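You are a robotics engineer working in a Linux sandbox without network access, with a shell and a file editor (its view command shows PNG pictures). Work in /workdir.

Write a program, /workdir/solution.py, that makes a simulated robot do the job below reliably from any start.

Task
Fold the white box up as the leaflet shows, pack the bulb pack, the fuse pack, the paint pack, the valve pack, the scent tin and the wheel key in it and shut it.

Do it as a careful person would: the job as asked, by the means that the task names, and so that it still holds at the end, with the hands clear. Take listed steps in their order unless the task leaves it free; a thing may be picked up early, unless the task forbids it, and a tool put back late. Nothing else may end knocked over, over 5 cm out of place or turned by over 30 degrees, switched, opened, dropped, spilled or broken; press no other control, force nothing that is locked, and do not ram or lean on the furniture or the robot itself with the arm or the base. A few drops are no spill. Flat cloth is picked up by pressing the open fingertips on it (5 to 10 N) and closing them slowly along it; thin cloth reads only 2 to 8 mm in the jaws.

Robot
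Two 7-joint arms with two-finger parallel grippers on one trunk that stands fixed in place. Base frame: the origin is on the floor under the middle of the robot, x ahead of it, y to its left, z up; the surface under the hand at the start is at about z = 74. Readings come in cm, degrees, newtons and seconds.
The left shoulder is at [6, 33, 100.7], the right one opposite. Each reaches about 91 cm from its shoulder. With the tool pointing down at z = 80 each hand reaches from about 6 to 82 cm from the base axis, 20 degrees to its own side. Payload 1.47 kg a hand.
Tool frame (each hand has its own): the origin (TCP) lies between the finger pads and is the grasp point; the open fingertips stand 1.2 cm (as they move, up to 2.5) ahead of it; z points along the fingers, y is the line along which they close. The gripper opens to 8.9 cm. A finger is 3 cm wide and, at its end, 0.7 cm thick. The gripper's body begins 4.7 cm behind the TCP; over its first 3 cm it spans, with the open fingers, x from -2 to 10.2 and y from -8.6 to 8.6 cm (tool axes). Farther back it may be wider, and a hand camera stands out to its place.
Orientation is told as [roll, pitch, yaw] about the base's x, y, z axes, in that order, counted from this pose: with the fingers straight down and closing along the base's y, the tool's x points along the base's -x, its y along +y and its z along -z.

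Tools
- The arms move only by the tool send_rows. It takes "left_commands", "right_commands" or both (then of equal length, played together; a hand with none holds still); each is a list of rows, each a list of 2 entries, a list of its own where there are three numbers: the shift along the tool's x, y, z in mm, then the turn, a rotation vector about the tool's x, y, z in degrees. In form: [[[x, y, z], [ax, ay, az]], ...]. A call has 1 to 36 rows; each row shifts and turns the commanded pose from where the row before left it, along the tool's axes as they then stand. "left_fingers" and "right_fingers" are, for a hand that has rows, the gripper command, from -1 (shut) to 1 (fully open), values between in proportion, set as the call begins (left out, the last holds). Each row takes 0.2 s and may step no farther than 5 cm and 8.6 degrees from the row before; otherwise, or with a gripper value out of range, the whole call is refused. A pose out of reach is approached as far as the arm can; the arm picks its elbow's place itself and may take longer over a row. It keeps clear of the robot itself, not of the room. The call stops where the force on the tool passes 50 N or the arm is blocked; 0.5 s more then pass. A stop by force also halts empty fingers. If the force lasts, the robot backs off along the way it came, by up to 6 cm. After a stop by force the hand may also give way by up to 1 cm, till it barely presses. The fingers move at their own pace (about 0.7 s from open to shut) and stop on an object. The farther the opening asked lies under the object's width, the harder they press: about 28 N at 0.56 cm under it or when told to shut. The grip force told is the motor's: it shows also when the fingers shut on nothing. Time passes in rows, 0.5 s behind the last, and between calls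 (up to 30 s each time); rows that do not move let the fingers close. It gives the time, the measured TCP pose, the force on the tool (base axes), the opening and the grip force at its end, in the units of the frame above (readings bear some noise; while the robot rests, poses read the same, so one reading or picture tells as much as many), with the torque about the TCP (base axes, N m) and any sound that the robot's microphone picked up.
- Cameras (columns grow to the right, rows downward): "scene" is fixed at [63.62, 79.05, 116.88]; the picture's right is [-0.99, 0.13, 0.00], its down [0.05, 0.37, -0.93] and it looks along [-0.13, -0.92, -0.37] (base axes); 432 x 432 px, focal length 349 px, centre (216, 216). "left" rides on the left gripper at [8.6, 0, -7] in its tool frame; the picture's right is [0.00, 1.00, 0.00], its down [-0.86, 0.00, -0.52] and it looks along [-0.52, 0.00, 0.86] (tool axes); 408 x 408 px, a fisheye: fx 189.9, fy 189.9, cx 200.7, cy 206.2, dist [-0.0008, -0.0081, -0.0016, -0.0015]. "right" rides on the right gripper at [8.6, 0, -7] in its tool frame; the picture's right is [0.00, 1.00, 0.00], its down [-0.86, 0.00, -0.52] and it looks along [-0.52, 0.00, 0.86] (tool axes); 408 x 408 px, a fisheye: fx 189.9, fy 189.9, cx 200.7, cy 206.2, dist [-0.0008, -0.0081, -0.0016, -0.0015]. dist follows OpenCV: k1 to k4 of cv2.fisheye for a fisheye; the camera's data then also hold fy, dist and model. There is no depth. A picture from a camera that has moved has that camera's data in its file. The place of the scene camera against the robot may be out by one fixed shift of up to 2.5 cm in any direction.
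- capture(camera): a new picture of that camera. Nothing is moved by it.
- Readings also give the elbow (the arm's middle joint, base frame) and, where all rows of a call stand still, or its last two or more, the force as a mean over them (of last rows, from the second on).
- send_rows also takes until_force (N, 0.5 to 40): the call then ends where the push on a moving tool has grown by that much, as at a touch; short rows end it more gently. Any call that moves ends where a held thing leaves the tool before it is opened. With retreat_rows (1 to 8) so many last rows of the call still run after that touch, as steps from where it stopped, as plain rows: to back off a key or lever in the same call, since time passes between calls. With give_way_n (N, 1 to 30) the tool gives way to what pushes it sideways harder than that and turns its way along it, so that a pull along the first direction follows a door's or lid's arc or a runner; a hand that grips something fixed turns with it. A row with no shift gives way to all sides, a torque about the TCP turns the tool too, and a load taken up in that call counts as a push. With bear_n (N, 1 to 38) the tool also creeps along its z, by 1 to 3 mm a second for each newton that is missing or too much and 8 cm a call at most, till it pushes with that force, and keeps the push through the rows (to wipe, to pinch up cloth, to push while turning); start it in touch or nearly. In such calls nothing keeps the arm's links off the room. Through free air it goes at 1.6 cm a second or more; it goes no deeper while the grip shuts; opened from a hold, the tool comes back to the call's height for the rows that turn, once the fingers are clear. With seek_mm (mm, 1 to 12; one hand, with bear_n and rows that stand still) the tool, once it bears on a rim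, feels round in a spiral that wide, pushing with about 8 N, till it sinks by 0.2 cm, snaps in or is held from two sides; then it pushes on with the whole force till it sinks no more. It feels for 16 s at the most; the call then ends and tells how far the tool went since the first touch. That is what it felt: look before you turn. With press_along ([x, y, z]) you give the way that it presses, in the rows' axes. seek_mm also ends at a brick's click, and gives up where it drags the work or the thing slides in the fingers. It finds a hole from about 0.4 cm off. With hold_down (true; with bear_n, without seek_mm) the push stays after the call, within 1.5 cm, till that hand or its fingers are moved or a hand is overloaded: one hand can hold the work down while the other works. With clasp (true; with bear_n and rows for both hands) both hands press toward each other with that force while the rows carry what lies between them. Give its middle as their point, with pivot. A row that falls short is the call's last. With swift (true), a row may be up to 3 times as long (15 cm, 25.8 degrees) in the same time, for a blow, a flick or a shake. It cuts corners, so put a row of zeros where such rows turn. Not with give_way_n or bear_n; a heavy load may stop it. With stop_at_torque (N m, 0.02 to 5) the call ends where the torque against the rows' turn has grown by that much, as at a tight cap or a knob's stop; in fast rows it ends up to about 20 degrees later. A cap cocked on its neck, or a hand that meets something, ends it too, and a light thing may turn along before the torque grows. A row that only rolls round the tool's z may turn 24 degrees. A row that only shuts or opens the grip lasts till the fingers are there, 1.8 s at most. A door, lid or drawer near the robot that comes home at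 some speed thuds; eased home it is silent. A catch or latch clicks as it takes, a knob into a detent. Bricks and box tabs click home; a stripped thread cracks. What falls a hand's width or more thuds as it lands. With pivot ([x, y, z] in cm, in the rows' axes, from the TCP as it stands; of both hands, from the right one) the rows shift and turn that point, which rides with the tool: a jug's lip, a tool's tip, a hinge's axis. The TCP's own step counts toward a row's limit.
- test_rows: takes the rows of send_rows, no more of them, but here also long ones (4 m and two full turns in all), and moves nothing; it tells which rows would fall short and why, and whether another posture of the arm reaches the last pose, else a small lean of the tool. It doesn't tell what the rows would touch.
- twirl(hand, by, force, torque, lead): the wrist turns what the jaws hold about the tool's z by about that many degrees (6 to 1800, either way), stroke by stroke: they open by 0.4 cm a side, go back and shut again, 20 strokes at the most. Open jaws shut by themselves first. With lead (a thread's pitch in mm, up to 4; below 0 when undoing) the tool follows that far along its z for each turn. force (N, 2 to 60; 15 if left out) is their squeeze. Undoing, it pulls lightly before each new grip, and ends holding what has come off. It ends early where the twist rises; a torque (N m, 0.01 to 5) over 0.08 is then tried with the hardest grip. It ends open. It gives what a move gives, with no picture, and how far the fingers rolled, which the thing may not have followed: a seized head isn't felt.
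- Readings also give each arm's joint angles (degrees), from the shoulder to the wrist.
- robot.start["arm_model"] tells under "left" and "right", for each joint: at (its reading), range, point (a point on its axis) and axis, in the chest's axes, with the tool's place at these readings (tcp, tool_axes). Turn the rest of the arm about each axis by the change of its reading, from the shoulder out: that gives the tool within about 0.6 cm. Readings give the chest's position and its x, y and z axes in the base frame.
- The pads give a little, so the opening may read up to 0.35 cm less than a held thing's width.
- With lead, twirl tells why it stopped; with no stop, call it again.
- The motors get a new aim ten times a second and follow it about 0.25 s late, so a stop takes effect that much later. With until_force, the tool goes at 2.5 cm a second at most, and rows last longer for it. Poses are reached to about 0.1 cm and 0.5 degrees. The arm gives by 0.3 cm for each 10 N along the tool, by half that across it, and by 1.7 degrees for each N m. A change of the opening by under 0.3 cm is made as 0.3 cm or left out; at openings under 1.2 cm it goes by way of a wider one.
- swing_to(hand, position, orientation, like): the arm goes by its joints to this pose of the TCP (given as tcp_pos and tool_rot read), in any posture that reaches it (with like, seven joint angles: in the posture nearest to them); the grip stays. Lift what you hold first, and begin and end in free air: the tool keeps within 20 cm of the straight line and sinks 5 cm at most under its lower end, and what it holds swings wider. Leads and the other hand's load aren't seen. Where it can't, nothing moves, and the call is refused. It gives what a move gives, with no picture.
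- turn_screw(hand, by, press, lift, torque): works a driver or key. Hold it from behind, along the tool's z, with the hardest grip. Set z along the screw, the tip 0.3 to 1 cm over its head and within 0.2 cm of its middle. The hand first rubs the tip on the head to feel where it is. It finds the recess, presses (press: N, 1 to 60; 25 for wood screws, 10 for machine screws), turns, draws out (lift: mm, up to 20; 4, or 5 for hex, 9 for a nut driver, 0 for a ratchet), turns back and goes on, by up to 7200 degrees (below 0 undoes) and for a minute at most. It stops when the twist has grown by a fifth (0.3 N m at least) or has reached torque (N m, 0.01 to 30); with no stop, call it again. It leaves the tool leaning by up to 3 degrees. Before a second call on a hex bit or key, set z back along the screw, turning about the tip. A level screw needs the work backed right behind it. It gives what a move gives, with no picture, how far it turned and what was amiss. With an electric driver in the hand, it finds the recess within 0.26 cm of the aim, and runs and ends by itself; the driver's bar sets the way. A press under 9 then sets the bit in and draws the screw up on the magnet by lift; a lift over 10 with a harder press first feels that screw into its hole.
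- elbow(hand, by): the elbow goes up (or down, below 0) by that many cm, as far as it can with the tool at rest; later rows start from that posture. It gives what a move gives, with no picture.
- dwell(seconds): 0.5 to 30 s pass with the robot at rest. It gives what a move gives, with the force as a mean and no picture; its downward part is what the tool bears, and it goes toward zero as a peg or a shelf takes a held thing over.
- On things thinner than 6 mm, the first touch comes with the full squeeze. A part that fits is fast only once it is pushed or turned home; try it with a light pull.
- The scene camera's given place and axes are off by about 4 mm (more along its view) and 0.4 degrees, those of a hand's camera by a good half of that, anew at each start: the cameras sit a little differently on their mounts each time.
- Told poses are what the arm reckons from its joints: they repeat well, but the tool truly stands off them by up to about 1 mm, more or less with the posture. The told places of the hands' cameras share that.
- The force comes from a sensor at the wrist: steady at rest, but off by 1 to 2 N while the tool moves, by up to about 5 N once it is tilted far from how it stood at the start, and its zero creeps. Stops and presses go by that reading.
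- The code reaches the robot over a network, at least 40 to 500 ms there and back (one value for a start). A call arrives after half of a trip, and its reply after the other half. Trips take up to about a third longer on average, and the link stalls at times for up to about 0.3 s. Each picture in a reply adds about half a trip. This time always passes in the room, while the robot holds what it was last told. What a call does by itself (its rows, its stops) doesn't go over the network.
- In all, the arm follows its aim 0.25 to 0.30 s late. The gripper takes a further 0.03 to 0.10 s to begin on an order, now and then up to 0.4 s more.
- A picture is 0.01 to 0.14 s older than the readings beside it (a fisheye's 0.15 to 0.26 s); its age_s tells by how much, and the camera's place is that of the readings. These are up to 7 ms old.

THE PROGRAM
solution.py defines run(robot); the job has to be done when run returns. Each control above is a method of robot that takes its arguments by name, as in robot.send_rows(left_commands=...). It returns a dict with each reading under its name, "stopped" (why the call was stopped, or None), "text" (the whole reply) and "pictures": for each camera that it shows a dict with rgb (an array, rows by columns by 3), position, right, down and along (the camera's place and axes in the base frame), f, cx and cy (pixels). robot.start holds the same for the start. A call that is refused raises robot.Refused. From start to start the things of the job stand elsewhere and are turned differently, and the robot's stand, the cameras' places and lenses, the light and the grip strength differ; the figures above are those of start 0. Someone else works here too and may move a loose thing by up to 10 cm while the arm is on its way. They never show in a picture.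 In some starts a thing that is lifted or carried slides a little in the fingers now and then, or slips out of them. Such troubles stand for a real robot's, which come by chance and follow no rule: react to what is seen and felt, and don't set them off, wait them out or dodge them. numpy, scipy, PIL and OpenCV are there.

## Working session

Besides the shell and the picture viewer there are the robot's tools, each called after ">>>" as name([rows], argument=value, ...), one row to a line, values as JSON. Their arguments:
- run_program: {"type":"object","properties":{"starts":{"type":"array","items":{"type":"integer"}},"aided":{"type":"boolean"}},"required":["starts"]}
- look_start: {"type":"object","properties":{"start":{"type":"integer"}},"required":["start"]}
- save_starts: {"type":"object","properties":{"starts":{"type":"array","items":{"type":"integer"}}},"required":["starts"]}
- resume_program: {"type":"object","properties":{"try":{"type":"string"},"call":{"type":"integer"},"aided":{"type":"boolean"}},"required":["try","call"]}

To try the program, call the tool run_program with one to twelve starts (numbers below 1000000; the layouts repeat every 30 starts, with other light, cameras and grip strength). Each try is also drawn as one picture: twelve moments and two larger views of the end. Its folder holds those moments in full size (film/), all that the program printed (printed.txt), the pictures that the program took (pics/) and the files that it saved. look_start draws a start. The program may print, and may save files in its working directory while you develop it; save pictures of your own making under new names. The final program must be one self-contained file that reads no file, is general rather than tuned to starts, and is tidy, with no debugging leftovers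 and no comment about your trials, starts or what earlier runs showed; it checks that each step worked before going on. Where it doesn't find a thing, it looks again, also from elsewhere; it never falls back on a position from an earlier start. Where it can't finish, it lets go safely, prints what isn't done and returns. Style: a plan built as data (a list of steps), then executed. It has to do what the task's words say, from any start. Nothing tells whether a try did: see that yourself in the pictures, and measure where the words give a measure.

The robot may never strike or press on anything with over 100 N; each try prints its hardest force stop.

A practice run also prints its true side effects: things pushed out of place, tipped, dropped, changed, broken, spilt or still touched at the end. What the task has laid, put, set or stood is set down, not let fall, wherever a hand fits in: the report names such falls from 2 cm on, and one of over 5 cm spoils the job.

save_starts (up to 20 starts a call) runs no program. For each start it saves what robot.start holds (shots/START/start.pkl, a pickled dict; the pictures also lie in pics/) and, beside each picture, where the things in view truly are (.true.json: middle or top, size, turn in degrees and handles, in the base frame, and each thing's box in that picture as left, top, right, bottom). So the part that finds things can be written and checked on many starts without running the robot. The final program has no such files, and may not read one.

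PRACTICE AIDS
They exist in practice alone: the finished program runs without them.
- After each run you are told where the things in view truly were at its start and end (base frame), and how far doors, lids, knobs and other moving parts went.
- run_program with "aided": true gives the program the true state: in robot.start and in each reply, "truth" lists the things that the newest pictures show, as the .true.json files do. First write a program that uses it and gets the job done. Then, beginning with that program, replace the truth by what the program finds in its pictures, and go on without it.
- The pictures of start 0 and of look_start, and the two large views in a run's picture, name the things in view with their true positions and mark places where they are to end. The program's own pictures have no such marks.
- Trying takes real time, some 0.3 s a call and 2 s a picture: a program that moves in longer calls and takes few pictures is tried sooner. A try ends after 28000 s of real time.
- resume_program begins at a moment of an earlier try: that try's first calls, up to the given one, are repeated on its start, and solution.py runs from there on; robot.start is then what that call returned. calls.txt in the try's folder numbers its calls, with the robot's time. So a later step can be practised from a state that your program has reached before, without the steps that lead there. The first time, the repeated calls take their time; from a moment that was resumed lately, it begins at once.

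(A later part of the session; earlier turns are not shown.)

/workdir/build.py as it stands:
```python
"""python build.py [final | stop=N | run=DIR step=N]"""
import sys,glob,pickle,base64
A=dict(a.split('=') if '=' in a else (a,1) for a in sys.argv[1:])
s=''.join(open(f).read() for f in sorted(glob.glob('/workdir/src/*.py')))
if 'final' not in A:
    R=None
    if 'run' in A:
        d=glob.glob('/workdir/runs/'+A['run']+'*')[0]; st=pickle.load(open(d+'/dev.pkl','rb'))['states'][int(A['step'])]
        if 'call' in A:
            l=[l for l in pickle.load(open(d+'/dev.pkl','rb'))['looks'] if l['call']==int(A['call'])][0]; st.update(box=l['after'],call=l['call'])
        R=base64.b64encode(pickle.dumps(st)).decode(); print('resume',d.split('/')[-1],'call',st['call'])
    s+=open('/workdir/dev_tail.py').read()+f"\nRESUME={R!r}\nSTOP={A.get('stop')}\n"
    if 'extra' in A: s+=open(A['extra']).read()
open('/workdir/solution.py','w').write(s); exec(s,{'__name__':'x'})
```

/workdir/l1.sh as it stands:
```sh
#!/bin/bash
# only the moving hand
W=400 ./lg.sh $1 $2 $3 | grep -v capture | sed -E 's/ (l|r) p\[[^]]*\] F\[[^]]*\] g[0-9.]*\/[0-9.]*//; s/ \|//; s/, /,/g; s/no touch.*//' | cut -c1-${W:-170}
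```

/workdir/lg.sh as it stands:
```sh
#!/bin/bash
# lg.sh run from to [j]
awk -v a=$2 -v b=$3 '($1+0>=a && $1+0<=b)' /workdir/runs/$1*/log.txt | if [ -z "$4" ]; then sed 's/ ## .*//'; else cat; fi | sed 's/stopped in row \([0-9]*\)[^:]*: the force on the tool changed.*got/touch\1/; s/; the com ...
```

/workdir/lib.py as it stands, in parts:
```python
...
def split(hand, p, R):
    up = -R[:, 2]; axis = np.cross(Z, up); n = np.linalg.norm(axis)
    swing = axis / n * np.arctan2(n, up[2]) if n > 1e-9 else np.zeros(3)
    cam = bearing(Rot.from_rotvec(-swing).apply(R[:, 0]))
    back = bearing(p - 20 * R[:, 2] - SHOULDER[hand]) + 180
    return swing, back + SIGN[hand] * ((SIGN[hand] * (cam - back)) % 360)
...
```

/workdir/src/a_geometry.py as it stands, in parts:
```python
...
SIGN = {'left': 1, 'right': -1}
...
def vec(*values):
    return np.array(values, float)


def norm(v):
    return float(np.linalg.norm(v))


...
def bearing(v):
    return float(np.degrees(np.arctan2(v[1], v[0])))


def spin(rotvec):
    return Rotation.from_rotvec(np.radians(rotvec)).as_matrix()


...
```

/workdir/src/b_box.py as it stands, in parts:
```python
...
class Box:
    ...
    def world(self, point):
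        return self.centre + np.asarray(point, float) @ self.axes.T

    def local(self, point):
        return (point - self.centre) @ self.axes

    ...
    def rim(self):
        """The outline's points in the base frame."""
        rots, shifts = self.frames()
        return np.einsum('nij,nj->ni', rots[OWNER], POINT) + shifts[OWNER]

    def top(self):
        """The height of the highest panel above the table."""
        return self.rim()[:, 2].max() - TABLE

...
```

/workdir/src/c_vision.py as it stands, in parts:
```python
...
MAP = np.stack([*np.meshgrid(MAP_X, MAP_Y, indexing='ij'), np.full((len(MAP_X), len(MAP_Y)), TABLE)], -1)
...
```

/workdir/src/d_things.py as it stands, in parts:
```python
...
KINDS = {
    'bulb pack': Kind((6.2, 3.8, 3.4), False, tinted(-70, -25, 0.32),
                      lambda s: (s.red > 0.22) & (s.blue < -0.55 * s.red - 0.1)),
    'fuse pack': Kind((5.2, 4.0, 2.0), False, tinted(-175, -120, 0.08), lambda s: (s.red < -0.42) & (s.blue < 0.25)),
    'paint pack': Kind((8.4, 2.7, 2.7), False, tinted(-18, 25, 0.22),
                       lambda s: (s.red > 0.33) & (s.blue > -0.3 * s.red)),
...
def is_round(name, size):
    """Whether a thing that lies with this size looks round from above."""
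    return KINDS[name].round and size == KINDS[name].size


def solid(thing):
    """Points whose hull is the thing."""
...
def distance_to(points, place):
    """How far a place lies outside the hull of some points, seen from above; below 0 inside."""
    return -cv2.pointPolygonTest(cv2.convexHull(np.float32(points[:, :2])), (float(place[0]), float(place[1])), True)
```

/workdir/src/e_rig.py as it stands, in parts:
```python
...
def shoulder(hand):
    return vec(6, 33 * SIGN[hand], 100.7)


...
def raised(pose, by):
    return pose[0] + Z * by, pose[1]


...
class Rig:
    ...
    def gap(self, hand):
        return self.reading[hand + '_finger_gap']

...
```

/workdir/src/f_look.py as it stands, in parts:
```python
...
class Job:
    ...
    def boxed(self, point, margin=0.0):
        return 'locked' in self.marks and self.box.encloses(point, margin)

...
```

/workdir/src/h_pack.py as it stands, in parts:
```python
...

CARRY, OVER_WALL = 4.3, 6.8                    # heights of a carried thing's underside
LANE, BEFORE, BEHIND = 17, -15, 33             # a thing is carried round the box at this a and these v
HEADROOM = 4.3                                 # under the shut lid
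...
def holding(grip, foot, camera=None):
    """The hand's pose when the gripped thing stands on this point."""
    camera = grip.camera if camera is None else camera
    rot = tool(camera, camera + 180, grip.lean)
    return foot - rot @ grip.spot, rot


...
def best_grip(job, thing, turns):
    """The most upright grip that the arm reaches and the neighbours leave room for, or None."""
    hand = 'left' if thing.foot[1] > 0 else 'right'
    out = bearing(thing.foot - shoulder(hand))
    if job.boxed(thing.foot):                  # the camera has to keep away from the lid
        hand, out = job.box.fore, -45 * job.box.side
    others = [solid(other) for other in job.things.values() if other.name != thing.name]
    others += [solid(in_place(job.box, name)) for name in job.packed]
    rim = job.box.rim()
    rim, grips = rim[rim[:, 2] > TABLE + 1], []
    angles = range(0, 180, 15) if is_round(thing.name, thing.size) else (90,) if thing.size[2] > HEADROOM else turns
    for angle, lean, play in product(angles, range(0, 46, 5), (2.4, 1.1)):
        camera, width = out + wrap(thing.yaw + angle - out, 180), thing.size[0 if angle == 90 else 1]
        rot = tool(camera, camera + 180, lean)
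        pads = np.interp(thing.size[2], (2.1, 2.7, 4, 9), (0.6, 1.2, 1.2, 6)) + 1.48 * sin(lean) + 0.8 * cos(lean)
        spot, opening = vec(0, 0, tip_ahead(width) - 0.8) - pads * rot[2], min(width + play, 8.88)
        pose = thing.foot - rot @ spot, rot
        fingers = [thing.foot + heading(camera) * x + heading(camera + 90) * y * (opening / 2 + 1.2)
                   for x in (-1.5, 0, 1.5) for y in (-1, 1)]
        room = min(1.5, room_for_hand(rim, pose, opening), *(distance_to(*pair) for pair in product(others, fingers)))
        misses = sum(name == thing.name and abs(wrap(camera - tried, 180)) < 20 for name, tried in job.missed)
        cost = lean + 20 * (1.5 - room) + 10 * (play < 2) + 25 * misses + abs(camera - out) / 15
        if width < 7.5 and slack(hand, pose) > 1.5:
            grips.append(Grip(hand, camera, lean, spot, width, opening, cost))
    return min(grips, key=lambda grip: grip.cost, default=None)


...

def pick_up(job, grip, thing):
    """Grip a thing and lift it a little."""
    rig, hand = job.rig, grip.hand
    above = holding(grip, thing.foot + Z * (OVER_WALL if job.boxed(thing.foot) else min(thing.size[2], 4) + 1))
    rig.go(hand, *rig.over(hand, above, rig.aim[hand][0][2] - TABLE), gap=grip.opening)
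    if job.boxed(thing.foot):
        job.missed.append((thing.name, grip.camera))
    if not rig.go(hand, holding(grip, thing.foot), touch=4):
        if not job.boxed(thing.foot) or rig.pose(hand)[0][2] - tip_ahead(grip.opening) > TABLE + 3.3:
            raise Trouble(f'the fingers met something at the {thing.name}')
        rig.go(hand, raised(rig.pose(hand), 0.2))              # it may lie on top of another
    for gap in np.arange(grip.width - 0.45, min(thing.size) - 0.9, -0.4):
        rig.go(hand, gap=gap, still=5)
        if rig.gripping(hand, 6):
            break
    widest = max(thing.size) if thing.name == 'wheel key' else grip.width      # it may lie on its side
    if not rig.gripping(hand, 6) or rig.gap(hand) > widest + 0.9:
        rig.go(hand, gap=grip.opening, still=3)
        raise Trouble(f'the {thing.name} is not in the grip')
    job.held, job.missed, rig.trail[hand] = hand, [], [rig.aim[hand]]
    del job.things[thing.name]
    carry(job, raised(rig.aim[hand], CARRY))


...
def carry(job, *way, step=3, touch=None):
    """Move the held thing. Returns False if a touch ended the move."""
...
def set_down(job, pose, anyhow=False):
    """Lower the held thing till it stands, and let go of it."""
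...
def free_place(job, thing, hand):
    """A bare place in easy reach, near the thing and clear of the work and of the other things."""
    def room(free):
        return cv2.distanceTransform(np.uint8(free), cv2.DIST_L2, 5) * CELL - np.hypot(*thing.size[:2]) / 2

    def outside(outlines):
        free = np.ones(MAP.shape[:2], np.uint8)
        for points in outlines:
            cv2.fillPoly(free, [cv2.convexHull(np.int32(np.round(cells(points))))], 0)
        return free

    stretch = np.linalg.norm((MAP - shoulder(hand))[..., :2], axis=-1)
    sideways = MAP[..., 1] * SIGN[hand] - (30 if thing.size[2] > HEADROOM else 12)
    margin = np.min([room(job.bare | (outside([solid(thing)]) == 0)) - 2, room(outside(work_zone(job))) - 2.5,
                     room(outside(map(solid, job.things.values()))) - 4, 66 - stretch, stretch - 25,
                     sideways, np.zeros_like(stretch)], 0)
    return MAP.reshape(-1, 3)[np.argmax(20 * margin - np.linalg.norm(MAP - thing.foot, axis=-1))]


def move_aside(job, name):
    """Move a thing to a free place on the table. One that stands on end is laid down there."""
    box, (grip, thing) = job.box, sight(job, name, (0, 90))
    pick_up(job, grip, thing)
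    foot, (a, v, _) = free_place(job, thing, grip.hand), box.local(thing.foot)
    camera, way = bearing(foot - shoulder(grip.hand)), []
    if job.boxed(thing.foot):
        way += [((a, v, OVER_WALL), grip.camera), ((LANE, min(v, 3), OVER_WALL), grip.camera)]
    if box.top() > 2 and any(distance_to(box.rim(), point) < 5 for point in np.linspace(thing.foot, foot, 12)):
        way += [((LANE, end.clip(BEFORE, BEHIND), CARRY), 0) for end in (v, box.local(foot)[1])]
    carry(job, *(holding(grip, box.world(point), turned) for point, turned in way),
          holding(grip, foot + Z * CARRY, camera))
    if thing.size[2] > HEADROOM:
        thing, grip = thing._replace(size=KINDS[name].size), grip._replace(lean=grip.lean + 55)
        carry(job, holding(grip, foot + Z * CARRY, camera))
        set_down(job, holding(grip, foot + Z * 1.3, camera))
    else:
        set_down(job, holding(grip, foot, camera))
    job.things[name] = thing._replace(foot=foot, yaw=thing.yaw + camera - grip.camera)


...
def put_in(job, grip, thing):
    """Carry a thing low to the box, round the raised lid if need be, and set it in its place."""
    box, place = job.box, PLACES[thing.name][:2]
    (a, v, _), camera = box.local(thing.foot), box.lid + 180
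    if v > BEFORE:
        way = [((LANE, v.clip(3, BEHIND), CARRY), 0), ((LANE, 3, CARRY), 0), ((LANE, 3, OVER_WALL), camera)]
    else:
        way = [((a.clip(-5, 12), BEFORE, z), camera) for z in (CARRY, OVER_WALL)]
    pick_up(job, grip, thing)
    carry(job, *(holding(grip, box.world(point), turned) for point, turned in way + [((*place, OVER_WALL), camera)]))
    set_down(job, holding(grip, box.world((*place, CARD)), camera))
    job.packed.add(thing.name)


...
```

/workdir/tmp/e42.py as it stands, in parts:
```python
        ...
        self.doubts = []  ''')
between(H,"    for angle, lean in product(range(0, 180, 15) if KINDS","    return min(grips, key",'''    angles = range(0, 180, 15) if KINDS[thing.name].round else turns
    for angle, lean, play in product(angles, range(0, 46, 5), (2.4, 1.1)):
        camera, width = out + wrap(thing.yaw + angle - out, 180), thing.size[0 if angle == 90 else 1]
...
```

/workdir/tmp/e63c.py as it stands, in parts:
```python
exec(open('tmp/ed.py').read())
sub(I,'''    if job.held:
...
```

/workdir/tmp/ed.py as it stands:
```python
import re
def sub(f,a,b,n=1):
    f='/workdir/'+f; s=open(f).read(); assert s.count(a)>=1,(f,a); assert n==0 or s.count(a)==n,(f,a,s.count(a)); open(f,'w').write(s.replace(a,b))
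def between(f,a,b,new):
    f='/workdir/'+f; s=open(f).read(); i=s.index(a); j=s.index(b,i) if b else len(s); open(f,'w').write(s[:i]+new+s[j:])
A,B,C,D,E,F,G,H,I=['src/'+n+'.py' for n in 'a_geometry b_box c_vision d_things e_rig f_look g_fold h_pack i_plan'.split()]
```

```bash
cd /workdir; cp tmp/src_bak4/d_things.py src/d_things.py; cat > tmp/e64.py <<'EOF'
exec(open('tmp/ed.py').read())
sub(H,"    angles = range(0, 180, 15) if is_round(thing.name, thing.size) else (90,) if thing.size[2] > HEADROOM else turns\n","    angles = range(0, 180, 15) if KINDS[thing.name].round else turns\n")
EOF
python tmp/e64.py; ./l1.sh 063 366 427 | cut -c1-150 | grep -v capture | head -70
```

```text
366 t=1491 r* p[57.3,-4.76,86.28] F[0.0,-0.2,0.0] g0.0/22.8 
367 t=1494 r* p[57.3,-4.79,81.81] F[-0.3,-0.3,0.1] g0.0/21.8 touch2
368 t=1495 r* p[57.28,-4.78,81.8] F[-0.3,-0.6,3.6] g0.0/22.4 
369 t=1495 r* p[57.28,-4.78,81.8] F[-0.8,-1.2,5.4] g0.0/22.6 
370 t=1497 r* p[58.74,-6.51,81.53] F[-0.6,-0.7,2.4] g0.0/22.7 
371 t=1498 r* p[58.65,-6.52,89.52] F[-0.4,0.2,-0.7] g0.0/22.6 
372 t=1501 l* p[41.51,41.86,100.89] F[-0.3,0.4,0.1] g0.0/22.7 
373 t=1503 r* p[52.65,0.08,96.53] F[-0.4,-0.1,-0.1] g7.6/0.1 
375 t=1505 l* p[41.5,41.88,100.89] F[0.0,1.0,0.4] g0.0/22.3 
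376 t=1508 r* p[64.65,0.93,96.51] F[-0.4,-0.1,0.0] g7.6/0.1 
378 t=1510 r* p[55.79,-3.71,84.52] F[-0.5,0.1,0.5] g7.6/0.1 
379 t=1514 r* p[55.78,-3.71,77.76] F[-0.3,-0.1,0.1] g7.6/0.1 
380 t=1516 r* p[55.78,-3.72,77.76] F[-0.4,-0.2,0.0] g4.8/0.1 
381 t=1518 r* p[55.78,-3.71,77.76] F[-0.3,0.0,0.1] g4.4/0.4 
382 t=1520 r* p[55.78,-3.72,77.77] F[-0.4,-0.2,0.1] g4.0/0.2 
383 t=1522 r* p[55.78,-3.71,77.77] F[-0.4,0.0,0.1] g3.6/0.2 
384 t=1524 r* p[55.78,-3.73,77.77] F[-0.4,-0.2,0.2] g3.16/0.2 
385 t=1526 r* p[55.78,-3.73,77.77] F[-0.2,-0.5,0.2] g2.76/0.0 
386 t=1528 r* p[55.78,-3.73,77.78] F[-0.4,-0.3,0.1] g2.67/17.7 
387 t=1529 r* p[55.72,-3.75,82.02] F[-0.7,-0.5,-0.3] g2.67/18.0 
388 t=1536 r* p[71.35,-23.51,81.69] F[-0.3,-0.3,-0.2] g2.67/17.3 
389 t=1538 r* p[71.42,-23.56,78.59] F[-0.1,-0.4,-0.3] g2.67/17.4 
390 t=1540 r* p[71.46,-23.55,77.49] F[0.0,-0.3,0.4] g2.67/17.7 touch7
391 t=1541 r* p[71.46,-23.55,77.49] F[-0.2,-0.4,0.1] g3.72/0.0 
392 t=1543 r* p[71.41,-23.55,86.46] F[-0.4,-0.3,-0.2] g3.72/0.0 
393 t=1546 l* p[47.41,17.8,99.9] F[-0.2,0.7,-0.1] g0.0/22.9 r* p[47.03,-10.92,90.88] F[-0.2,-0.1,0.1] g0.0/21.3 
396 t=1551 l* p[47.48,17.88,99.92] F[-0.4,0.5,0.2] g0.0/22.2 r* p[47.12,-10.93,90.92] F[-0.5,-0.5,-0.1] g0.0/22.0 
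399 t=1554 l* p[40.13,32.92,103.46] F[-0.4,1.1,-0.1] g0.0/22.9 r* p[40.6,-32.97,103.57] F[-0.4,-0.5,-0.2] g0.0/22.1 
402 t=1556 l* p[60.56,32.76,101.96] F[-0.8,1.1,0.2] g0.0/22.3 r* p[61.09,-32.98,101.97] F[-0.5,-1.0,-0.1] g0.0/21.8 
405 t=1560 l* p[41.44,41.93,100.87] F[0.2,0.2,-0.2] g0.0/23.1 
406 t=1562 r* p[62.89,-25.33,96.2] F[-0.2,-0.2,0.4] g7.6/0.1 
408 t=1565 r* p[71.05,-23.62,81.13] F[-0.3,-0.1,-0.3] g7.6/0.0 
409 t=1567 r* p[71.1,-23.59,77.43] F[-0.1,-0.1,0.3] g7.6/0.0 
410 t=1569 r* p[71.12,-23.58,77.45] F[-0.2,-0.2,0.0] g4.72/0.1 
411 t=1571 r* p[71.12,-23.58,77.45] F[0.0,-0.2,0.0] g4.33/0.1 
412 t=1573 r* p[71.12,-23.58,77.45] F[0.0,-0.4,0.0] g3.92/0.1 
413 t=1575 r* p[71.12,-23.58,77.45] F[-0.1,-0.4,0.1] g3.51/0.0 
414 t=1576 r* p[71.12,-23.58,77.45] F[0.1,-0.5,0.1] g3.12/0.1 
415 t=1578 r* p[71.12,-23.58,77.45] F[0.1,-0.4,0.0] g2.72/0.1 
416 t=1580 r* p[71.12,-23.58,77.45] F[-0.3,-0.3,0.2] g2.67/17.4 
417 t=1581 r* p[71.11,-23.6,81.77] F[-0.2,-0.2,-0.7] g2.67/17.5 
418 t=1586 r* p[58.11,-5.25,84.3] F[-0.1,-0.2,-0.3] g2.67/16.8 
419 t=1589 r* p[58.17,-5.23,78.95] F[-0.2,-0.2,-0.5] g2.67/17.2 
420 t=1591 r* p[58.17,-5.23,77.73] F[-0.3,-0.3,0.3] g2.67/17.3 touch8
421 t=1592 r* p[58.17,-5.24,77.73] F[-0.5,-0.4,0.0] g3.72/0.0 
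422 t=1594 r* p[58.11,-5.27,86.69] F[-0.4,-0.6,-0.2] g3.72/0.0 
423 t=1598 l* p[47.39,17.89,99.94] F[-0.1,0.8,0.1] g0.0/22.8 r* p[47.17,-11.03,90.92] F[-0.4,-0.1,0.0] g0.0/21.6 
426 t=1600 r* p[47.06,-10.97,105.01] F[-0.2,0.0,-0.3] g0.0/22.0 
427 t=1601 r p[46.05,-21.98,104.99] F[-0.4,0.1,0.1] g0.0/21.8 
```

```bash
cd /workdir; cat > tmp/e64.py <<'EOF'
exec(open('tmp/ed.py').read())
sub(H,'''    """Move a thing to a free place on the table. One that stands on end is laid down there."""''','''    """Move a thing to a free place on the table. One that stands on end or on its rim is laid down there."""''')
between(H,"    if thing.size[2] > HEADROOM:\n        thing, grip","    job.things[name] = thing._replace(foot=foot","""    point, rot = holding(grip, foot, camera)
    if thing.size[2] > HEADROOM:
        thing = thing._replace(size=KINDS[name].size)
        point, rot = holding(grip._replace(lean=grip.lean + 55), foot + Z * 1.3, camera)
    elif name == 'scent tin' and job.rig.gap(grip.hand) < 4:
        rot = rot @ spin(X * 40 * SIGN[grip.hand])
    carry(job, (point + Z * 3, rot))
    set_down(job, (point, rot))
""")
EOF
python tmp/e64.py; sed -n '/^def move_aside/,/^def make_room/p' src/h_pack.py; python build.py run=063_start36 step=20 call=365
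```

```text
def move_aside(job, name):
    """Move a thing to a free place on the table. One that stands on end or on its rim is laid down there."""
    box, (grip, thing) = job.box, sight(job, name, (0, 90))
    pick_up(job, grip, thing)
    foot, (a, v, _) = free_place(job, thing, grip.hand), box.local(thing.foot)
    camera, way = bearing(foot - shoulder(grip.hand)), []
    if job.boxed(thing.foot):
        way += [((a, v, OVER_WALL), grip.camera), ((LANE, min(v, 3), OVER_WALL), grip.camera)]
    if box.top() > 2 and any(distance_to(box.rim(), point) < 5 for point in np.linspace(thing.foot, foot, 12)):
        way += [((LANE, end.clip(BEFORE, BEHIND), CARRY), 0) for end in (v, box.local(foot)[1])]
    carry(job, *(holding(grip, box.world(point), turned) for point, turned in way),
          holding(grip, foot + Z * CARRY, camera))
    point, rot = holding(grip, foot, camera)
    if thing.size[2] > HEADROOM:
        thing = thing._replace(size=KINDS[name].size)
        point, rot = holding(grip._replace(lean=grip.lean + 55), foot + Z * 1.3, camera)
    elif name == 'scent tin' and job.rig.gap(grip.hand) < 4:
        rot = rot @ spin(X * 40 * SIGN[grip.hand])
    carry(job, (point + Z * 3, rot))
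    set_down(job, (point, rot))
    job.things[name] = thing._replace(foot=foot, yaw=thing.yaw + camera - grip.camera)


def make_room(job, attempt):
resume 063_start36 call 365
```

>>> resume_program(try="063_start36", call=365, aided=true)

```text
start 36: the program ran to its end; ended at 1011 s after 186 calls; force stops 0; side effects: ws good key on the floor; picture: runs/064_start36/film.png
truly, at the start (base frame, cm): white box middle [61.3, 2.9, 74.1], turned -23.0 degrees; bulb pack middle [68.7, -33.4, 75.7], turned -169.0 degrees; white box inside top [61.3, 3.1, 74.3], turned -23.0 degrees; fuse pack middle [49.6, -23.8, 75.0], turned 19.0 degrees; paint pack middle [54.1, -40.2, 75.3], turned 73.0 degrees; valve pack middle [65.2, 52.1, 75.1], turned -35.0 degrees; scent tin middle [71.4, 36.8, 75.3], turned 44.0 degrees; wheel key middle [48.5, 43.8, 75.8], turned -66.0 degrees; white box left lid wing middle [58.9, 26.7, 74.1], turned to 0.0 degrees (shut 90.0, open 0.0); white box inner wall middle [55.0, -11.8, 74.1], turned to 0.0 degrees (shut 90.0, open 0.0); white box left front ear middle [45.5, -2.0, 74.1], turned to -0.0 degrees (shut 90.0, open 0.0); white box wall top middle [56.0, -9.3, 74.1], turned to -0.0 degrees (shut 90.0, open 0.0); white box lid flap middle [73.2, 30.7, 74.1], turned to 0.0 degrees (shut 90.0, open 0.0); white box lid middle [69.4, 21.9, 74.1], turned to 0.0 degrees (shut 90.0, open 0.0); white box left back ear middle [53.9, 17.5, 74.1], turned to 0.0 degrees (shut 90.0, open 0.0); white box front wall middle [57.1, -6.8, 74.1], turned to -0.0 degrees (shut 90.0, open 0.0)
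truly, at the end (base frame, cm): white box middle [52.9, -9.3, 74.1], turned 0.0 degrees; bulb pack middle [70.0, -41.5, 75.7], turned 173.0 degrees; white box inside top [52.9, -9.1, 74.3], turned 0.0 degrees; fuse pack middle [71.1, -23.5, 75.0], turned 8.0 degrees; paint pack middle [59.4, -48.0, 75.3], turned -16.0 degrees; valve pack middle [65.2, 52.1, 75.1], turned -35.0 degrees; scent tin middle [57.9, -5.5, 76.9], turned 158.0 degrees; white box lid flap middle [52.9, 18.8, 81.6], turned to 56.9 degrees (shut 90.0, open 0.0); white box wall top middle [52.9, -17.1, 79.0], turned to 88.8 degrees (shut 90.0, open 0.0); white box left lid wing middle [43.1, 10.6, 79.5], turned to 89.3 degrees (shut 90.0, open 0.0); white box front wall middle [52.9, -17.5, 76.6], turned to 89.4 degrees (shut 90.0, open 0.0); white box inner wall middle [52.9, -16.8, 76.6], turned to 90.4 degrees (shut 90.0, open 0.0); white box lid middle [52.9, 10.8, 77.7], turned to -1.5 degrees (shut 90.0, open 0.0); white box left side middle [42.7, -9.3, 76.6], turned to 89.2 degrees (shut 90.0, open 0.0); white box right lid wing middle [62.5, 10.6, 79.5], turned to 91.3 degrees (shut 90.0, open 0.0); white box left back ear middle [45.4, -1.1, 76.6], turned to 82.1 degrees (shut 90.0, open 0.0)
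truly, parts that move: white box left lid wing turns from 90 (shut) to 0 (open) degrees: 0 at the start, 0 to 149.6 on the way, 89.3 at the end; white box inner wall turns from 90 (shut) to 0 (open) degrees: 0 at the start, 0 to 109.1 on the way, 90.4 at the end; white box left front ear turns from 90 (shut) to 0 (open) degrees: -0 at the start, -9.3 to 140.4 on the way, 89.6 at the end; white box wall top turns from 90 (shut) to 0 (open) degrees: -0 at the start, -0 to 98.6 on the way, 88.8 at the end; white box lid flap turns from 90 (shut) to 0 (open) degrees: 0 at the start, 0 to 105.4 on the way, 56.9 at the end; white box lid turns from 90 (shut) to 0 (open) degrees: 0 at the start, -1.6 to 0 on the way, -1.5 at the end; white box left back ear turns from 90 (shut) to 0 (open) degrees: 0 at the start, -9.2 to 140.9 on the way, 82.1 at the end; white box front wall turns from 90 (shut) to 0 (open) degrees: -0 at the start, -0 to 91.8 on the way, 89.4 at the end
FAILED at 21 pack the wheel key t=1011 troubles 3
```

```bash
cd /workdir; cat runs/064_start36/notes.txt | cut -c1-200; tail -3 runs/063_start36/calls.txt | cut -c1-150;  ./l1.sh 064 60 150 | cut -c1-110 | grep -v capture | head -90
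```

```text
  TROUBLE at 9: a thing slipped out of the fingers
[20 c22 t761] pack the scent tin ag0.60 (8.4 -10.9 91.7) FW=90/89 WT=90/90 IW=90/89 BW=16/17 FL=55 fS=90 fFE=90 fBE=79/81 fW=93 nS=90/89 nFE=90/90 nBE=78/82 nW=85 in:v,b,p,f
[20 c31 t780] pull the box onto th ag0.61 (11.5 -9.3 90.0) FL=55/57 fFE=90/90 in:v,b,p,f
  TROUBLE at 36: the fingers met something at the scent tin
[20 c47 t809] pack the scent tin ag0.58 (11.5 -9.3 89.9)  in:v,b,p,f
[20 c68 t856] pack the scent tin ag0.59 (11.7 -9.3 90.0)  in:b,s,p,f,v
  !! 77 heard: thud, thud
  TROUBLE at 77: a thing slipped out of the fingers
[21 c106 t916] pack the wheel key ag0.69 (11.7 -9.3 90.0) fS=90/89 fW=92/91 in:b,s,p,f,v
[21 c124 t937] find the box and the (11.7 -9.3 90.0)  in:b,s,p,f,v
[21 c144 t960] find the box and the (11.7 -9.3 90.0)  in:b,s,p,f,v
[21 c164 t983] find the box and the (11.7 -9.3 90.0)  in:b,s,p,f,v
[21 c182 t1006] find the box and the (11.7 -9.3 90.0)  in:b,s,p,f,v
FAILED at 21 pack the wheel key
1019 2102.9 s swing_to
1020 2104.2 s send_rows
1021 2105.8 s swing_to
60 t=845 l* p[48.4,17.76,100.07] F[-0.4,0.2,0.0] g0.0/22.9 r* p[47.14,-11.31,91.01] F[-0.3,-0.2,-0.2] g0.0/21.
63 t=850 l* p[49.27,25.49,100.06] F[-0.6,0.6,-0.1] g0.0/22.8 r* p[48.13,-19.0,91.01] F[-0.3,0.0,-0.2] g0.0/22.
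66 t=856 l* p[49.37,14.17,100.08] F[-0.2,0.5,-0.2] g0.0/23.3 r* p[48.19,-7.67,91.07] F[-0.2,0.1,-0.2] g0.0/22.
69 t=864 r* p[41.97,-42.1,100.97] F[0.1,0.0,-0.2] g0.0/22.2 
70 t=867 l* p[40.31,41.16,87.11] F[-0.3,0.6,-0.2] g5.19/0.2 
72 t=869 l* p[48.31,43.91,82.38] F[-0.3,0.5,0.1] g5.19/0.1 
73 t=871 l* p[48.25,43.89,77.78] F[-0.4,0.6,0.2] g5.19/0.0 
74 t=873 l* p[48.28,43.93,77.77] F[-0.3,0.5,0.2] g2.76/17.0 
75 t=874 l* p[48.27,43.9,82.13] F[-0.8,0.6,-1.3] g2.76/16.7 
76 t=875 l* p[54.89,37.92,82.07] F[-0.4,0.1,0.3] g2.32/0.1 stopped in row 4 (left hand): the held thing left t
77 t=877 l* p[54.89,37.95,82.07] F[-0.4,0.6,-0.1] g3.32/0.2 heard: thud,thud
78 t=878 l* p[54.89,37.95,82.07] F[-0.4,0.6,-0.1] g3.32/0.0 
79 t=879 r* p[41.94,-42.05,100.92] F[-0.4,-0.2,-0.3] g0.0/21.5 
80 t=882 l* p[48.41,17.74,100.02] F[-0.1,0.4,-0.5] g0.0/21.2 r* p[47.22,-11.29,91.04] F[-0.4,-0.4,-0.1] g0.0/2
83 t=887 l* p[49.24,25.34,100.01] F[-0.5,0.8,0.0] g0.0/21.4 r* p[48.12,-18.95,90.97] F[-0.5,-0.2,-0.3] g0.0/22
86 t=893 l* p[49.21,14.06,100.02] F[-0.4,0.7,-0.2] g0.0/20.7 r* p[48.02,-7.69,91.03] F[-0.4,-0.3,-0.3] g0.0/21
89 t=900 l* p[48.41,17.79,100.02] F[-0.7,0.5,-0.2] g0.0/21.0 r* p[47.25,-11.35,91.09] F[-0.4,-0.2,-0.3] g0.0/2
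92 t=902 l* p[40.77,33.01,103.64] F[-0.6,0.7,0.1] g0.0/21.2 r* p[40.64,-33.12,103.62] F[-0.6,-0.2,-0.4] g0.0/2
95 t=905 l* p[61.17,33.01,102.01] F[-0.9,1.2,0.0] g0.0/21.5 r* p[61.11,-33.09,101.98] F[-0.7,-0.8,-0.3] g0.0/2
98 t=909 l* p[40.78,18.04,103.62] F[-0.8,0.9,0.0] g0.0/21.1 r* p[40.7,-18.12,103.65] F[-0.7,-0.7,-0.2] g0.0/22
101 t=912 l* p[45.53,50.09,103.02] F[-1.2,1.1,-0.2] g0.0/21.3 r* p[45.46,-50.16,102.89] F[-0.3,-0.5,-0.4] g0.0
104 t=916 l* p[61.2,18.02,102.04] F[-1.0,1.0,-0.5] g0.0/21.1 r* p[61.09,-18.03,102.04] F[-0.7,-0.9,-0.3] g0.0/
107 t=920 l* p[48.43,17.74,100.0] F[0.1,0.6,-0.3] g0.0/21.7 r* p[47.29,-11.35,91.04] F[-0.2,-0.2,-0.2] g0.0/22
110 t=923 l* p[40.81,33.02,103.58] F[-0.5,1.1,0.0] g0.0/21.2 r* p[40.67,-33.14,103.53] F[-0.6,-0.6,-0.1] g0.0/
113 t=926 l* p[61.18,33.07,101.99] F[-1.0,1.1,0.2] g0.0/20.8 r* p[61.15,-33.1,101.9] F[-0.7,-0.7,-0.3] g0.0/22
116 t=929 l* p[40.79,18.08,103.62] F[-0.6,1.4,-0.1] g0.0/21.1 r* p[40.67,-18.19,103.58] F[-0.4,-0.5,-0.2] g0.0
119 t=933 l* p[45.56,50.1,103.01] F[-0.5,1.0,0.1] g0.0/21.1 r* p[45.5,-50.22,102.89] F[-0.6,-0.6,-0.2] g0.0/22
122 t=937 l* p[61.24,18.04,101.97] F[-0.7,1.3,-0.2] g0.0/21.4 r* p[61.11,-18.11,101.98] F[-0.7,-0.8,-0.2] g0.0
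125 t=940 l* p[48.79,19.96,100.03] F[-0.3,0.8,-0.2] g0.0/21.5 r* p[47.62,-13.59,91.01] F[-0.3,-0.4,0.1] g0.0/2
128 t=942 r* p[47.62,-13.7,105.0] F[-0.6,-0.3,-0.6] g0.0/22.6 
129 t=943 r p[46.03,-22.03,105.0] F[-0.5,-0.4,-0.2] g0.0/22.4 
130 t=946 l* p[40.82,37.06,103.55] F[-0.5,0.8,-0.2] g0.0/20.7 r* p[40.63,-36.94,103.63] F[-0.6,-0.3,-0.3] g0.0
133 t=948 l* p[61.28,37.05,102.05] F[-0.9,1.3,0.2] g0.0/21.7 r* p[61.11,-37.06,102.04] F[-0.6,-1.0,-0.1] g0.0/
136 t=952 l* p[40.84,22.11,103.54] F[-0.3,0.8,0.0] g0.0/21.4 r* p[40.75,-22.02,103.59] F[-0.2,-0.7,0.1] g0.0/2
139 t=956 l* p[45.62,54.11,103.01] F[-0.8,1.2,-0.1] g0.0/21.4 r* p[45.38,-54.07,103.0] F[-0.7,-0.5,0.0] g0.0/2
142 t=960 l* p[61.27,22.09,102.01] F[-0.9,1.2,0.2] g0.0/21.1 r* p[61.11,-22.04,101.98] F[-0.7,-0.9,0.2] g0.0/2
145 t=964 l* p[49.69,22.06,100.0] F[-0.2,0.5,0.2] g0.0/21.5 r* p[48.58,-15.56,91.01] F[-0.2,-0.5,-0.2] g0.0/22
148 t=965 l* p[49.61,22.1,104.99] F[-0.4,0.7,-0.1] g0.0/21.4 
149 t=966 r p[48.56,-15.54,91.01] F[-0.4,0.0,0.0] g0.0/22.3 
150 t=969 l* p[40.84,40.99,103.68] F[-0.6,1.2,-0.2] g0.0/21.7 r* p[40.65,-40.99,103.64] F[-0.3,-0.4,0.0] g0.0/
```

```bash
cd /workdir; grep -E "^(75|76|77) " runs/064_start36/log.txt | cut -c1-420; grep -l "left the tool" runs/*/log.txt | wc -l; for f in runs/0[45]*/log.txt runs/064*/log.txt; do grep -B3 -A1 "left the tool" $f | grep -E "g[0-9.]+/1[0-9]\.|left the tool" >/dev/null && python - $f <<'EOF'
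import sys,re
L=open(sys.argv[1]).read().split('\n'); step=''
for i,l in enumerate(L):
    if l.startswith('---'): step=l
    if 'left the tool' in l and ('pack' in step or 'room' in step):
        h=re.search(r'(l|r)\* p(\[[^\]]*\])',l); p=re.search(r'(l|r)\* p(\[[^\]]*\]) F\S+ \S+ \S+ (g\S+)',L[i-1])
        print(sys.argv[1][5:16],step[4:30],l.split()[:2],h[2],L[i-1].split()[1],p and p.groups()[1:],re.search(r'stopped in row \d+',l)[0] if 'in row' in l else '')
EOF
done; ls runs/064_start36/film
```

```text
75 t=874 l* p[48.27, 43.9, 82.13] F[-0.8, 0.6, -1.3] g2.76/16.7 | r p[41.94, -42.05, 100.93] F[-0.6, 0.0, -0.2] g0.0/22.6  ## send_rows lJ[0, 8, -14, 135, 3, 38, 1] E[15, 34, 129]  rJ[13, -23, -24, 130, -9, 71, -6] E[0, -37, 130]
76 t=875 l* p[54.89, 37.92, 82.07] F[-0.4, 0.1, 0.3] g2.32/0.1 | r p[41.92, -42.05, 100.92] F[-0.5, 0.0, 0.1] g0.0/21.9 stopped in row 4 (left hand): the held thing left the tool; the commanded pose is now the measured one ## send_rows lJ[4, 17, -10, 122, 4, 42, 4] E[19, 33, 127]  rJ[13, -23, -24, 130, -9, 71, -6] E[0, -37, 130]
77 t=877 l* p[54.89, 37.95, 82.07] F[-0.4, 0.6, -0.1] g3.32/0.2 | r p[41.94, -42.05, 100.92] F[-0.6, -0.2, 0.0] g0.0/22.2 heard: thud, thud ## send_rows lJ[4, 16, -10, 122, 4, 42, 4] E[19, 33, 127]  rJ[13, -23, -24, 130, -9, 71, -6] E[0, -37, 130]
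23
046_start28 1 make room for the foldin ['15', 't=28'] [62.0, 43.04, 81.48] t=27 ('[66.42, 36.33, 81.49]', 'g3.57/8.3') stopped in row 4
056_start36 17 pack the fuse pack #0 ['418', 't=828'] [71.12, -23.62, 81.19] t=827 ('[71.06, -23.62, 76.92]', 'g5.17/10.3') stopped in row 2
056_start36 19 pack the valve pack #0 ['472', 't=935'] [69.81, 3.73, 81.45] t=931 ('[65.07, 52.09, 81.53]', 'g3.56/10.9') stopped in row 17
056_start36 19 pack the valve pack #2 ['513', 't=998'] [69.81, 1.76, 81.38] t=996 ('[70.54, 9.87, 81.33]', 'g3.56/11.1') stopped in row 5
056_start38 19 pack the valve pack #0 ['441', 't=920'] [82.26, 43.84, 82.09] t=918 ('[82.31, 43.84, 77.77]', 'g3.55/10.9') stopped in row 2
056_start39 20 pack the scent tin #0 ['504', 't=1025'] [68.95, 52.93, 81.8] t=1024 ('[68.95, 52.87, 77.49]', 'g5.2/18.5') stopped in row 2
057_start36 19 pack the valve pack #1 ['31', 't=997'] [70.21, 1.32, 81.63] t=995 ('[70.44, 10.09, 81.51]', 'g3.56/11.0') stopped in row 5
064_start36 20 pack the scent tin #0 ['8', 't=738'] [69.94, -6.1, 82.34] t=734 ('[65.22, 41.33, 81.94]', 'g5.19/18.3') stopped in row 20
064_start36 21 pack the wheel key #0 ['76', 't=875'] [54.89, 37.92, 82.07] t=874 ('[48.27, 43.9, 82.13]', 'g2.76/16.7') stopped in row 4
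00_0s.png
01_39s.png
02_76s.png
03_113s.png
04_163s.png
05_246s.png
06_310s.png
07_434s.png
08_608s.png
09_769s.png
10_903s.png
11_1011s.pngTraceback (most recent call last):
  File "<stdin>", line 7, in <module>
TypeError: 'NoneType' object is not subscriptable
```

```bash
cd /workdir; cat > tmp/e65.py <<'EOF'
exec(open('tmp/ed.py').read())
sub(H,"CARRY, OVER_WALL = 4.3, 6.8                    # heights","LOW, CARRY, OVER_WALL = 1.3, 4.3, 6.8          # heights")
sub(H,'''def pick_up(job, grip, thing):
    """Grip a thing and lift it a little."""''','''def carry_height(job, thing, goal):
    """The key topples and rolls away if it falls, so it is kept low unless something lies in its way."""
    free = all(distance_to(vec(thing.foot, goal), other.foot) > 9 for other in job.things.values() if other is not thing)
    return LOW if thing.name == 'wheel key' and free else CARRY


def pick_up(job, grip, thing, height):
    """Grip a thing and lift it to a height."""''')
sub(H,"    carry(job, raised(rig.aim[hand], CARRY))\n","    carry(job, raised(rig.aim[hand], height))\n")
sub(H,'''                     room(outside(map(solid, job.things.values()))) - 4, 66 - stretch, stretch - 25,
                     sideways, np.zeros_like(stretch)], 0)''','''                     room(outside(others)) - 4, 66 - stretch, stretch - 25, sideways, np.zeros_like(stretch)], 0)''')
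sub(H,'''    stretch = np.linalg.norm((MAP - shoulder''','''    others = [solid(other) for other in job.things.values() if other is not thing]
    stretch = np.linalg.norm((MAP - shoulder''')
between(H,"    pick_up(job, grip, thing)\n    foot, (a, v, _)","    point, rot = holding(grip, foot, camera)","""    foot, v = free_place(job, thing, grip.hand), box.local(thing.foot)[1]
    camera, height, way = bearing(foot - shoulder(grip.hand)), carry_height(job, thing, foot), []
    if job.boxed(thing.foot):
        way += [((LANE, min(v, 3), OVER_WALL), grip.camera)]
    if box.top() > 2 and any(distance_to(box.rim(), point) < 5 for point in np.linspace(thing.foot, foot, 12)):
        way += [((LANE, end.clip(BEFORE, BEHIND), height), 0) for end in (v, box.local(foot)[1])]
    pick_up(job, grip, thing, OVER_WALL if job.boxed(thing.foot) else height)
    carry(job, *(holding(grip, box.world(point), turned) for point, turned in way),
          holding(grip, foot + Z * height, camera))
""")
sub(H,"    carry(job, (point + Z * 3, rot))\n","    carry(job, (point + Z * min(height, 3), rot))\n")
between(H,"    (a, v, _), camera = box.local(thing.foot), box.lid + 180","    carry(job, *(holding(grip, box.world(point), turned) for point, turned in way + [","""    (a, v, _), camera, height = box.local(thing.foot), box.lid + 180, carry_height(job, thing, box.centre)
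    if v > BEFORE:
        way = [((LANE, v.clip(3, BEHIND), height), 0), ((LANE, 3, height), 0), ((LANE, 3, OVER_WALL), camera)]
    else:
        way = [((a.clip(3, 12), BEFORE, z), camera) for z in (height, OVER_WALL)]
    pick_up(job, grip, thing, height)
""")
EOF
python tmp/e65.py; awk 'length>120{print FILENAME": "FNR}' src/*.py; python build.py run=063_start36 step=20 call=365
```

```text
src/h_pack.py: 80
resume 063_start36 call 365
```

```bash
cd /workdir; python - <<'EOF'
exec(open('tmp/ed.py').read())
sub(H,"""    free = all(distance_to(vec(thing.foot, goal), other.foot) > 9 for other in job.things.values() if other is not thing)
    return LOW if thing.name == 'wheel key' and free else CARRY
""","""    passed = [distance_to(vec(thing.foot, goal), other.foot) for other in job.things.values() if other is not thing]
    return LOW if thing.name == 'wheel key' and min(passed, default=99) > 9 else CARRY
""")
EOF
awk 'length>120{print FILENAME": "FNR}' src/*.py; python build.py run=063_start36 step=20 call=365; sed -n '760,763p' runs/063_start36/calls.txt; grep -E "^36[3-6] " runs/063_start36/log.txt | cut -c1-60
```

```text
resume 063_start36 call 365
760 1486.5 s capture
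761 1486.6 s capture
762 1491.2 s send_rows
763 1493.9 s send_rows
363 t=1486 l* p[47.51, 17.79, 99.93] F[-0.2, 0.5, 0.2] g0.0/
364 capture {'camera': 'right'}
365 capture {'camera': 'left'}
366 t=1491 l p[47.51, 17.79, 99.93] F[-0.3, 0.5, 0.1] g0.0/2
```

>>> resume_program(try="063_start36", call=761, aided=true)

```text
start 36: the program ran to its end; ended at 2046 s after 208 calls; force stops 0; side effects: none; picture: runs/065_start36/film.png
truly, at the start (base frame, cm): white box middle [61.3, 2.9, 74.1], turned -23.0 degrees; bulb pack middle [68.7, -33.4, 75.7], turned -169.0 degrees; white box inside top [61.3, 3.1, 74.3], turned -23.0 degrees; fuse pack middle [49.6, -23.8, 75.0], turned 19.0 degrees; paint pack middle [54.1, -40.2, 75.3], turned 73.0 degrees; valve pack middle [65.2, 52.1, 75.1], turned -35.0 degrees; scent tin middle [71.4, 36.8, 75.3], turned 44.0 degrees; wheel key middle [48.5, 43.8, 75.8], turned -66.0 degrees; white box left lid wing middle [58.9, 26.7, 74.1], turned to 0.0 degrees (shut 90.0, open 0.0); white box inner wall middle [55.0, -11.8, 74.1], turned to 0.0 degrees (shut 90.0, open 0.0); white box left front ear middle [45.5, -2.0, 74.1], turned to -0.0 degrees (shut 90.0, open 0.0); white box wall top middle [56.0, -9.3, 74.1], turned to -0.0 degrees (shut 90.0, open 0.0); white box lid flap middle [73.2, 30.7, 74.1], turned to 0.0 degrees (shut 90.0, open 0.0); white box lid middle [69.4, 21.9, 74.1], turned to 0.0 degrees (shut 90.0, open 0.0); white box left back ear middle [53.9, 17.5, 74.1], turned to 0.0 degrees (shut 90.0, open 0.0); white box front wall middle [57.1, -6.8, 74.1], turned to -0.0 degrees (shut 90.0, open 0.0)
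truly, at the end (base frame, cm): white box middle [53.0, -9.4, 74.1], turned -1.0 degrees; bulb pack middle [59.0, -13.5, 76.2], turned -89.0 degrees; white box inside top [53.0, -9.2, 74.3], turned -1.0 degrees; fuse pack middle [52.7, -5.5, 75.3], turned 180.0 degrees; paint pack middle [47.2, -11.1, 75.6], turned -90.0 degrees; valve pack middle [53.0, -12.9, 75.4], turned -91.0 degrees; scent tin middle [58.6, -5.5, 75.6], turned 101.0 degrees; wheel key middle [46.7, -4.2, 76.1], turned -171.0 degrees; white box lid flap middle [53.1, -1.8, 93.7], turned to 58.9 degrees (shut 90.0, open 0.0); white box wall top middle [53.0, -17.2, 79.0], turned to 88.3 degrees (shut 90.0, open 0.0); white box left lid wing middle [43.4, -0.8, 85.4], turned to 89.2 degrees (shut 90.0, open 0.0); white box front wall middle [53.0, -17.6, 76.6], turned to 89.4 degrees (shut 90.0, open 0.0); white box lid middle [53.1, 1.0, 85.3], turned to 49.0 degrees (shut 90.0, open 0.0); white box left side middle [42.9, -9.3, 76.6], turned to 89.1 degrees (shut 90.0, open 0.0); white box right lid wing middle [62.8, -1.0, 85.4], turned to 90.0 degrees (shut 90.0, open 0.0); white box left back ear middle [45.6, -1.3, 76.6], turned to 86.1 degrees (shut 90.0, open 0.0)
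truly, parts that move: white box left lid wing turns from 90 (shut) to 0 (open) degrees: 0 at the start, 0 to 89.3 on the way, 89.2 at the end; white box inner wall turns from 90 (shut) to 0 (open) degrees: 0 at the start, 0 to 91.7 on the way, 90.8 at the end; white box left front ear turns from 90 (shut) to 0 (open) degrees: -0 at the start, -0 to 89.6 on the way, 89.6 at the end; white box wall top turns from 90 (shut) to 0 (open) degrees: -0 at the start, -0 to 89.3 on the way, 88.3 at the end; white box lid flap turns from 90 (shut) to 0 (open) degrees: 0 at the start, 0 to 101.2 on the way, 58.9 at the end; white box lid turns from 90 (shut) to 0 (open) degrees: 0 at the start, -0.9 to 82.2 on the way, 49 at the end; white box left back ear turns from 90 (shut) to 0 (open) degrees: 0 at the start, 0 to 90.1 on the way, 86.1 at the end; white box front wall turns from 90 (shut) to 0 (open) degrees: -0 at the start, -0 to 89.5 on the way, 89.4 at the end
FAILED at 22 shut the lid t=2046 troubles 1
```

```bash
cd /workdir; cat runs/065_start36/notes.txt | cut -c1-200; grep -n "^---" runs/065_start36/log.txt
```

```text
  TROUBLE at 12: the scent tin is not where it was
[20 c29 t1534] pack the scent tin ag0.70 (6.2 -8.3 95.0) FW=90/89 WT=90/89 IW=90/90 BW=38 FL=57/57 fS=90/89 fFE=90 fBE=85 fW=92/91 nS=90 nFE=90 nBE=84 nW=84/89 in:f,v,p,b
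[20 c38 t1550] pull the box onto th ag0.73 (11.5 -8.9 90.1) BW=37/38 fFE=90/90 nS=90/89 nBE=84/85 in:f,v,p,b
[20 c55 t1583] pack the scent tin ag0.73 (11.6 -8.9 90.1) fBE=88 in:v,f,s,p,b
[21 c71 t1621] pack the wheel key ag0.73 (11.5 -8.9 90.1)  in:v,w,f,s,p,b
[22 c104 t1703] shut the lid ag0.79 (11.6 -9.1 89.6) BW=86/86 LID=82/82 FL=75/92 fBE=82 nBE=82/89 in:v,w,f,s,p,b
[22 c138 t1803] shut the lid ag0.77 (11.7 -9.2 89.5) FL=94/92 in:v,w,f,s,p,b
[22 c170 t1899] shut the lid ag0.76 (11.7 -9.1 89.4) BW=45/49 LID=57/51 FL=116/61 fBE=86 nBE=85/86 in:v,w,f,s,p,b
[22 c204 t2011] shut the lid ag0.74 (11.8 -9.3 89.2) FL=165/63 in:v,w,f,s,p,b
FAILED at 22 shut the lid
1:--- 20 pack the scent tin #0
33:--- 20 pull the box onto the table #0
44:--- 20 pack the scent tin #1
63:--- 21 pack the wheel key #0
81:--- 22 shut the lid #0
116:--- 22 shut the lid #1
152:--- 22 shut the lid #2
186:--- 22 shut the lid #3
```

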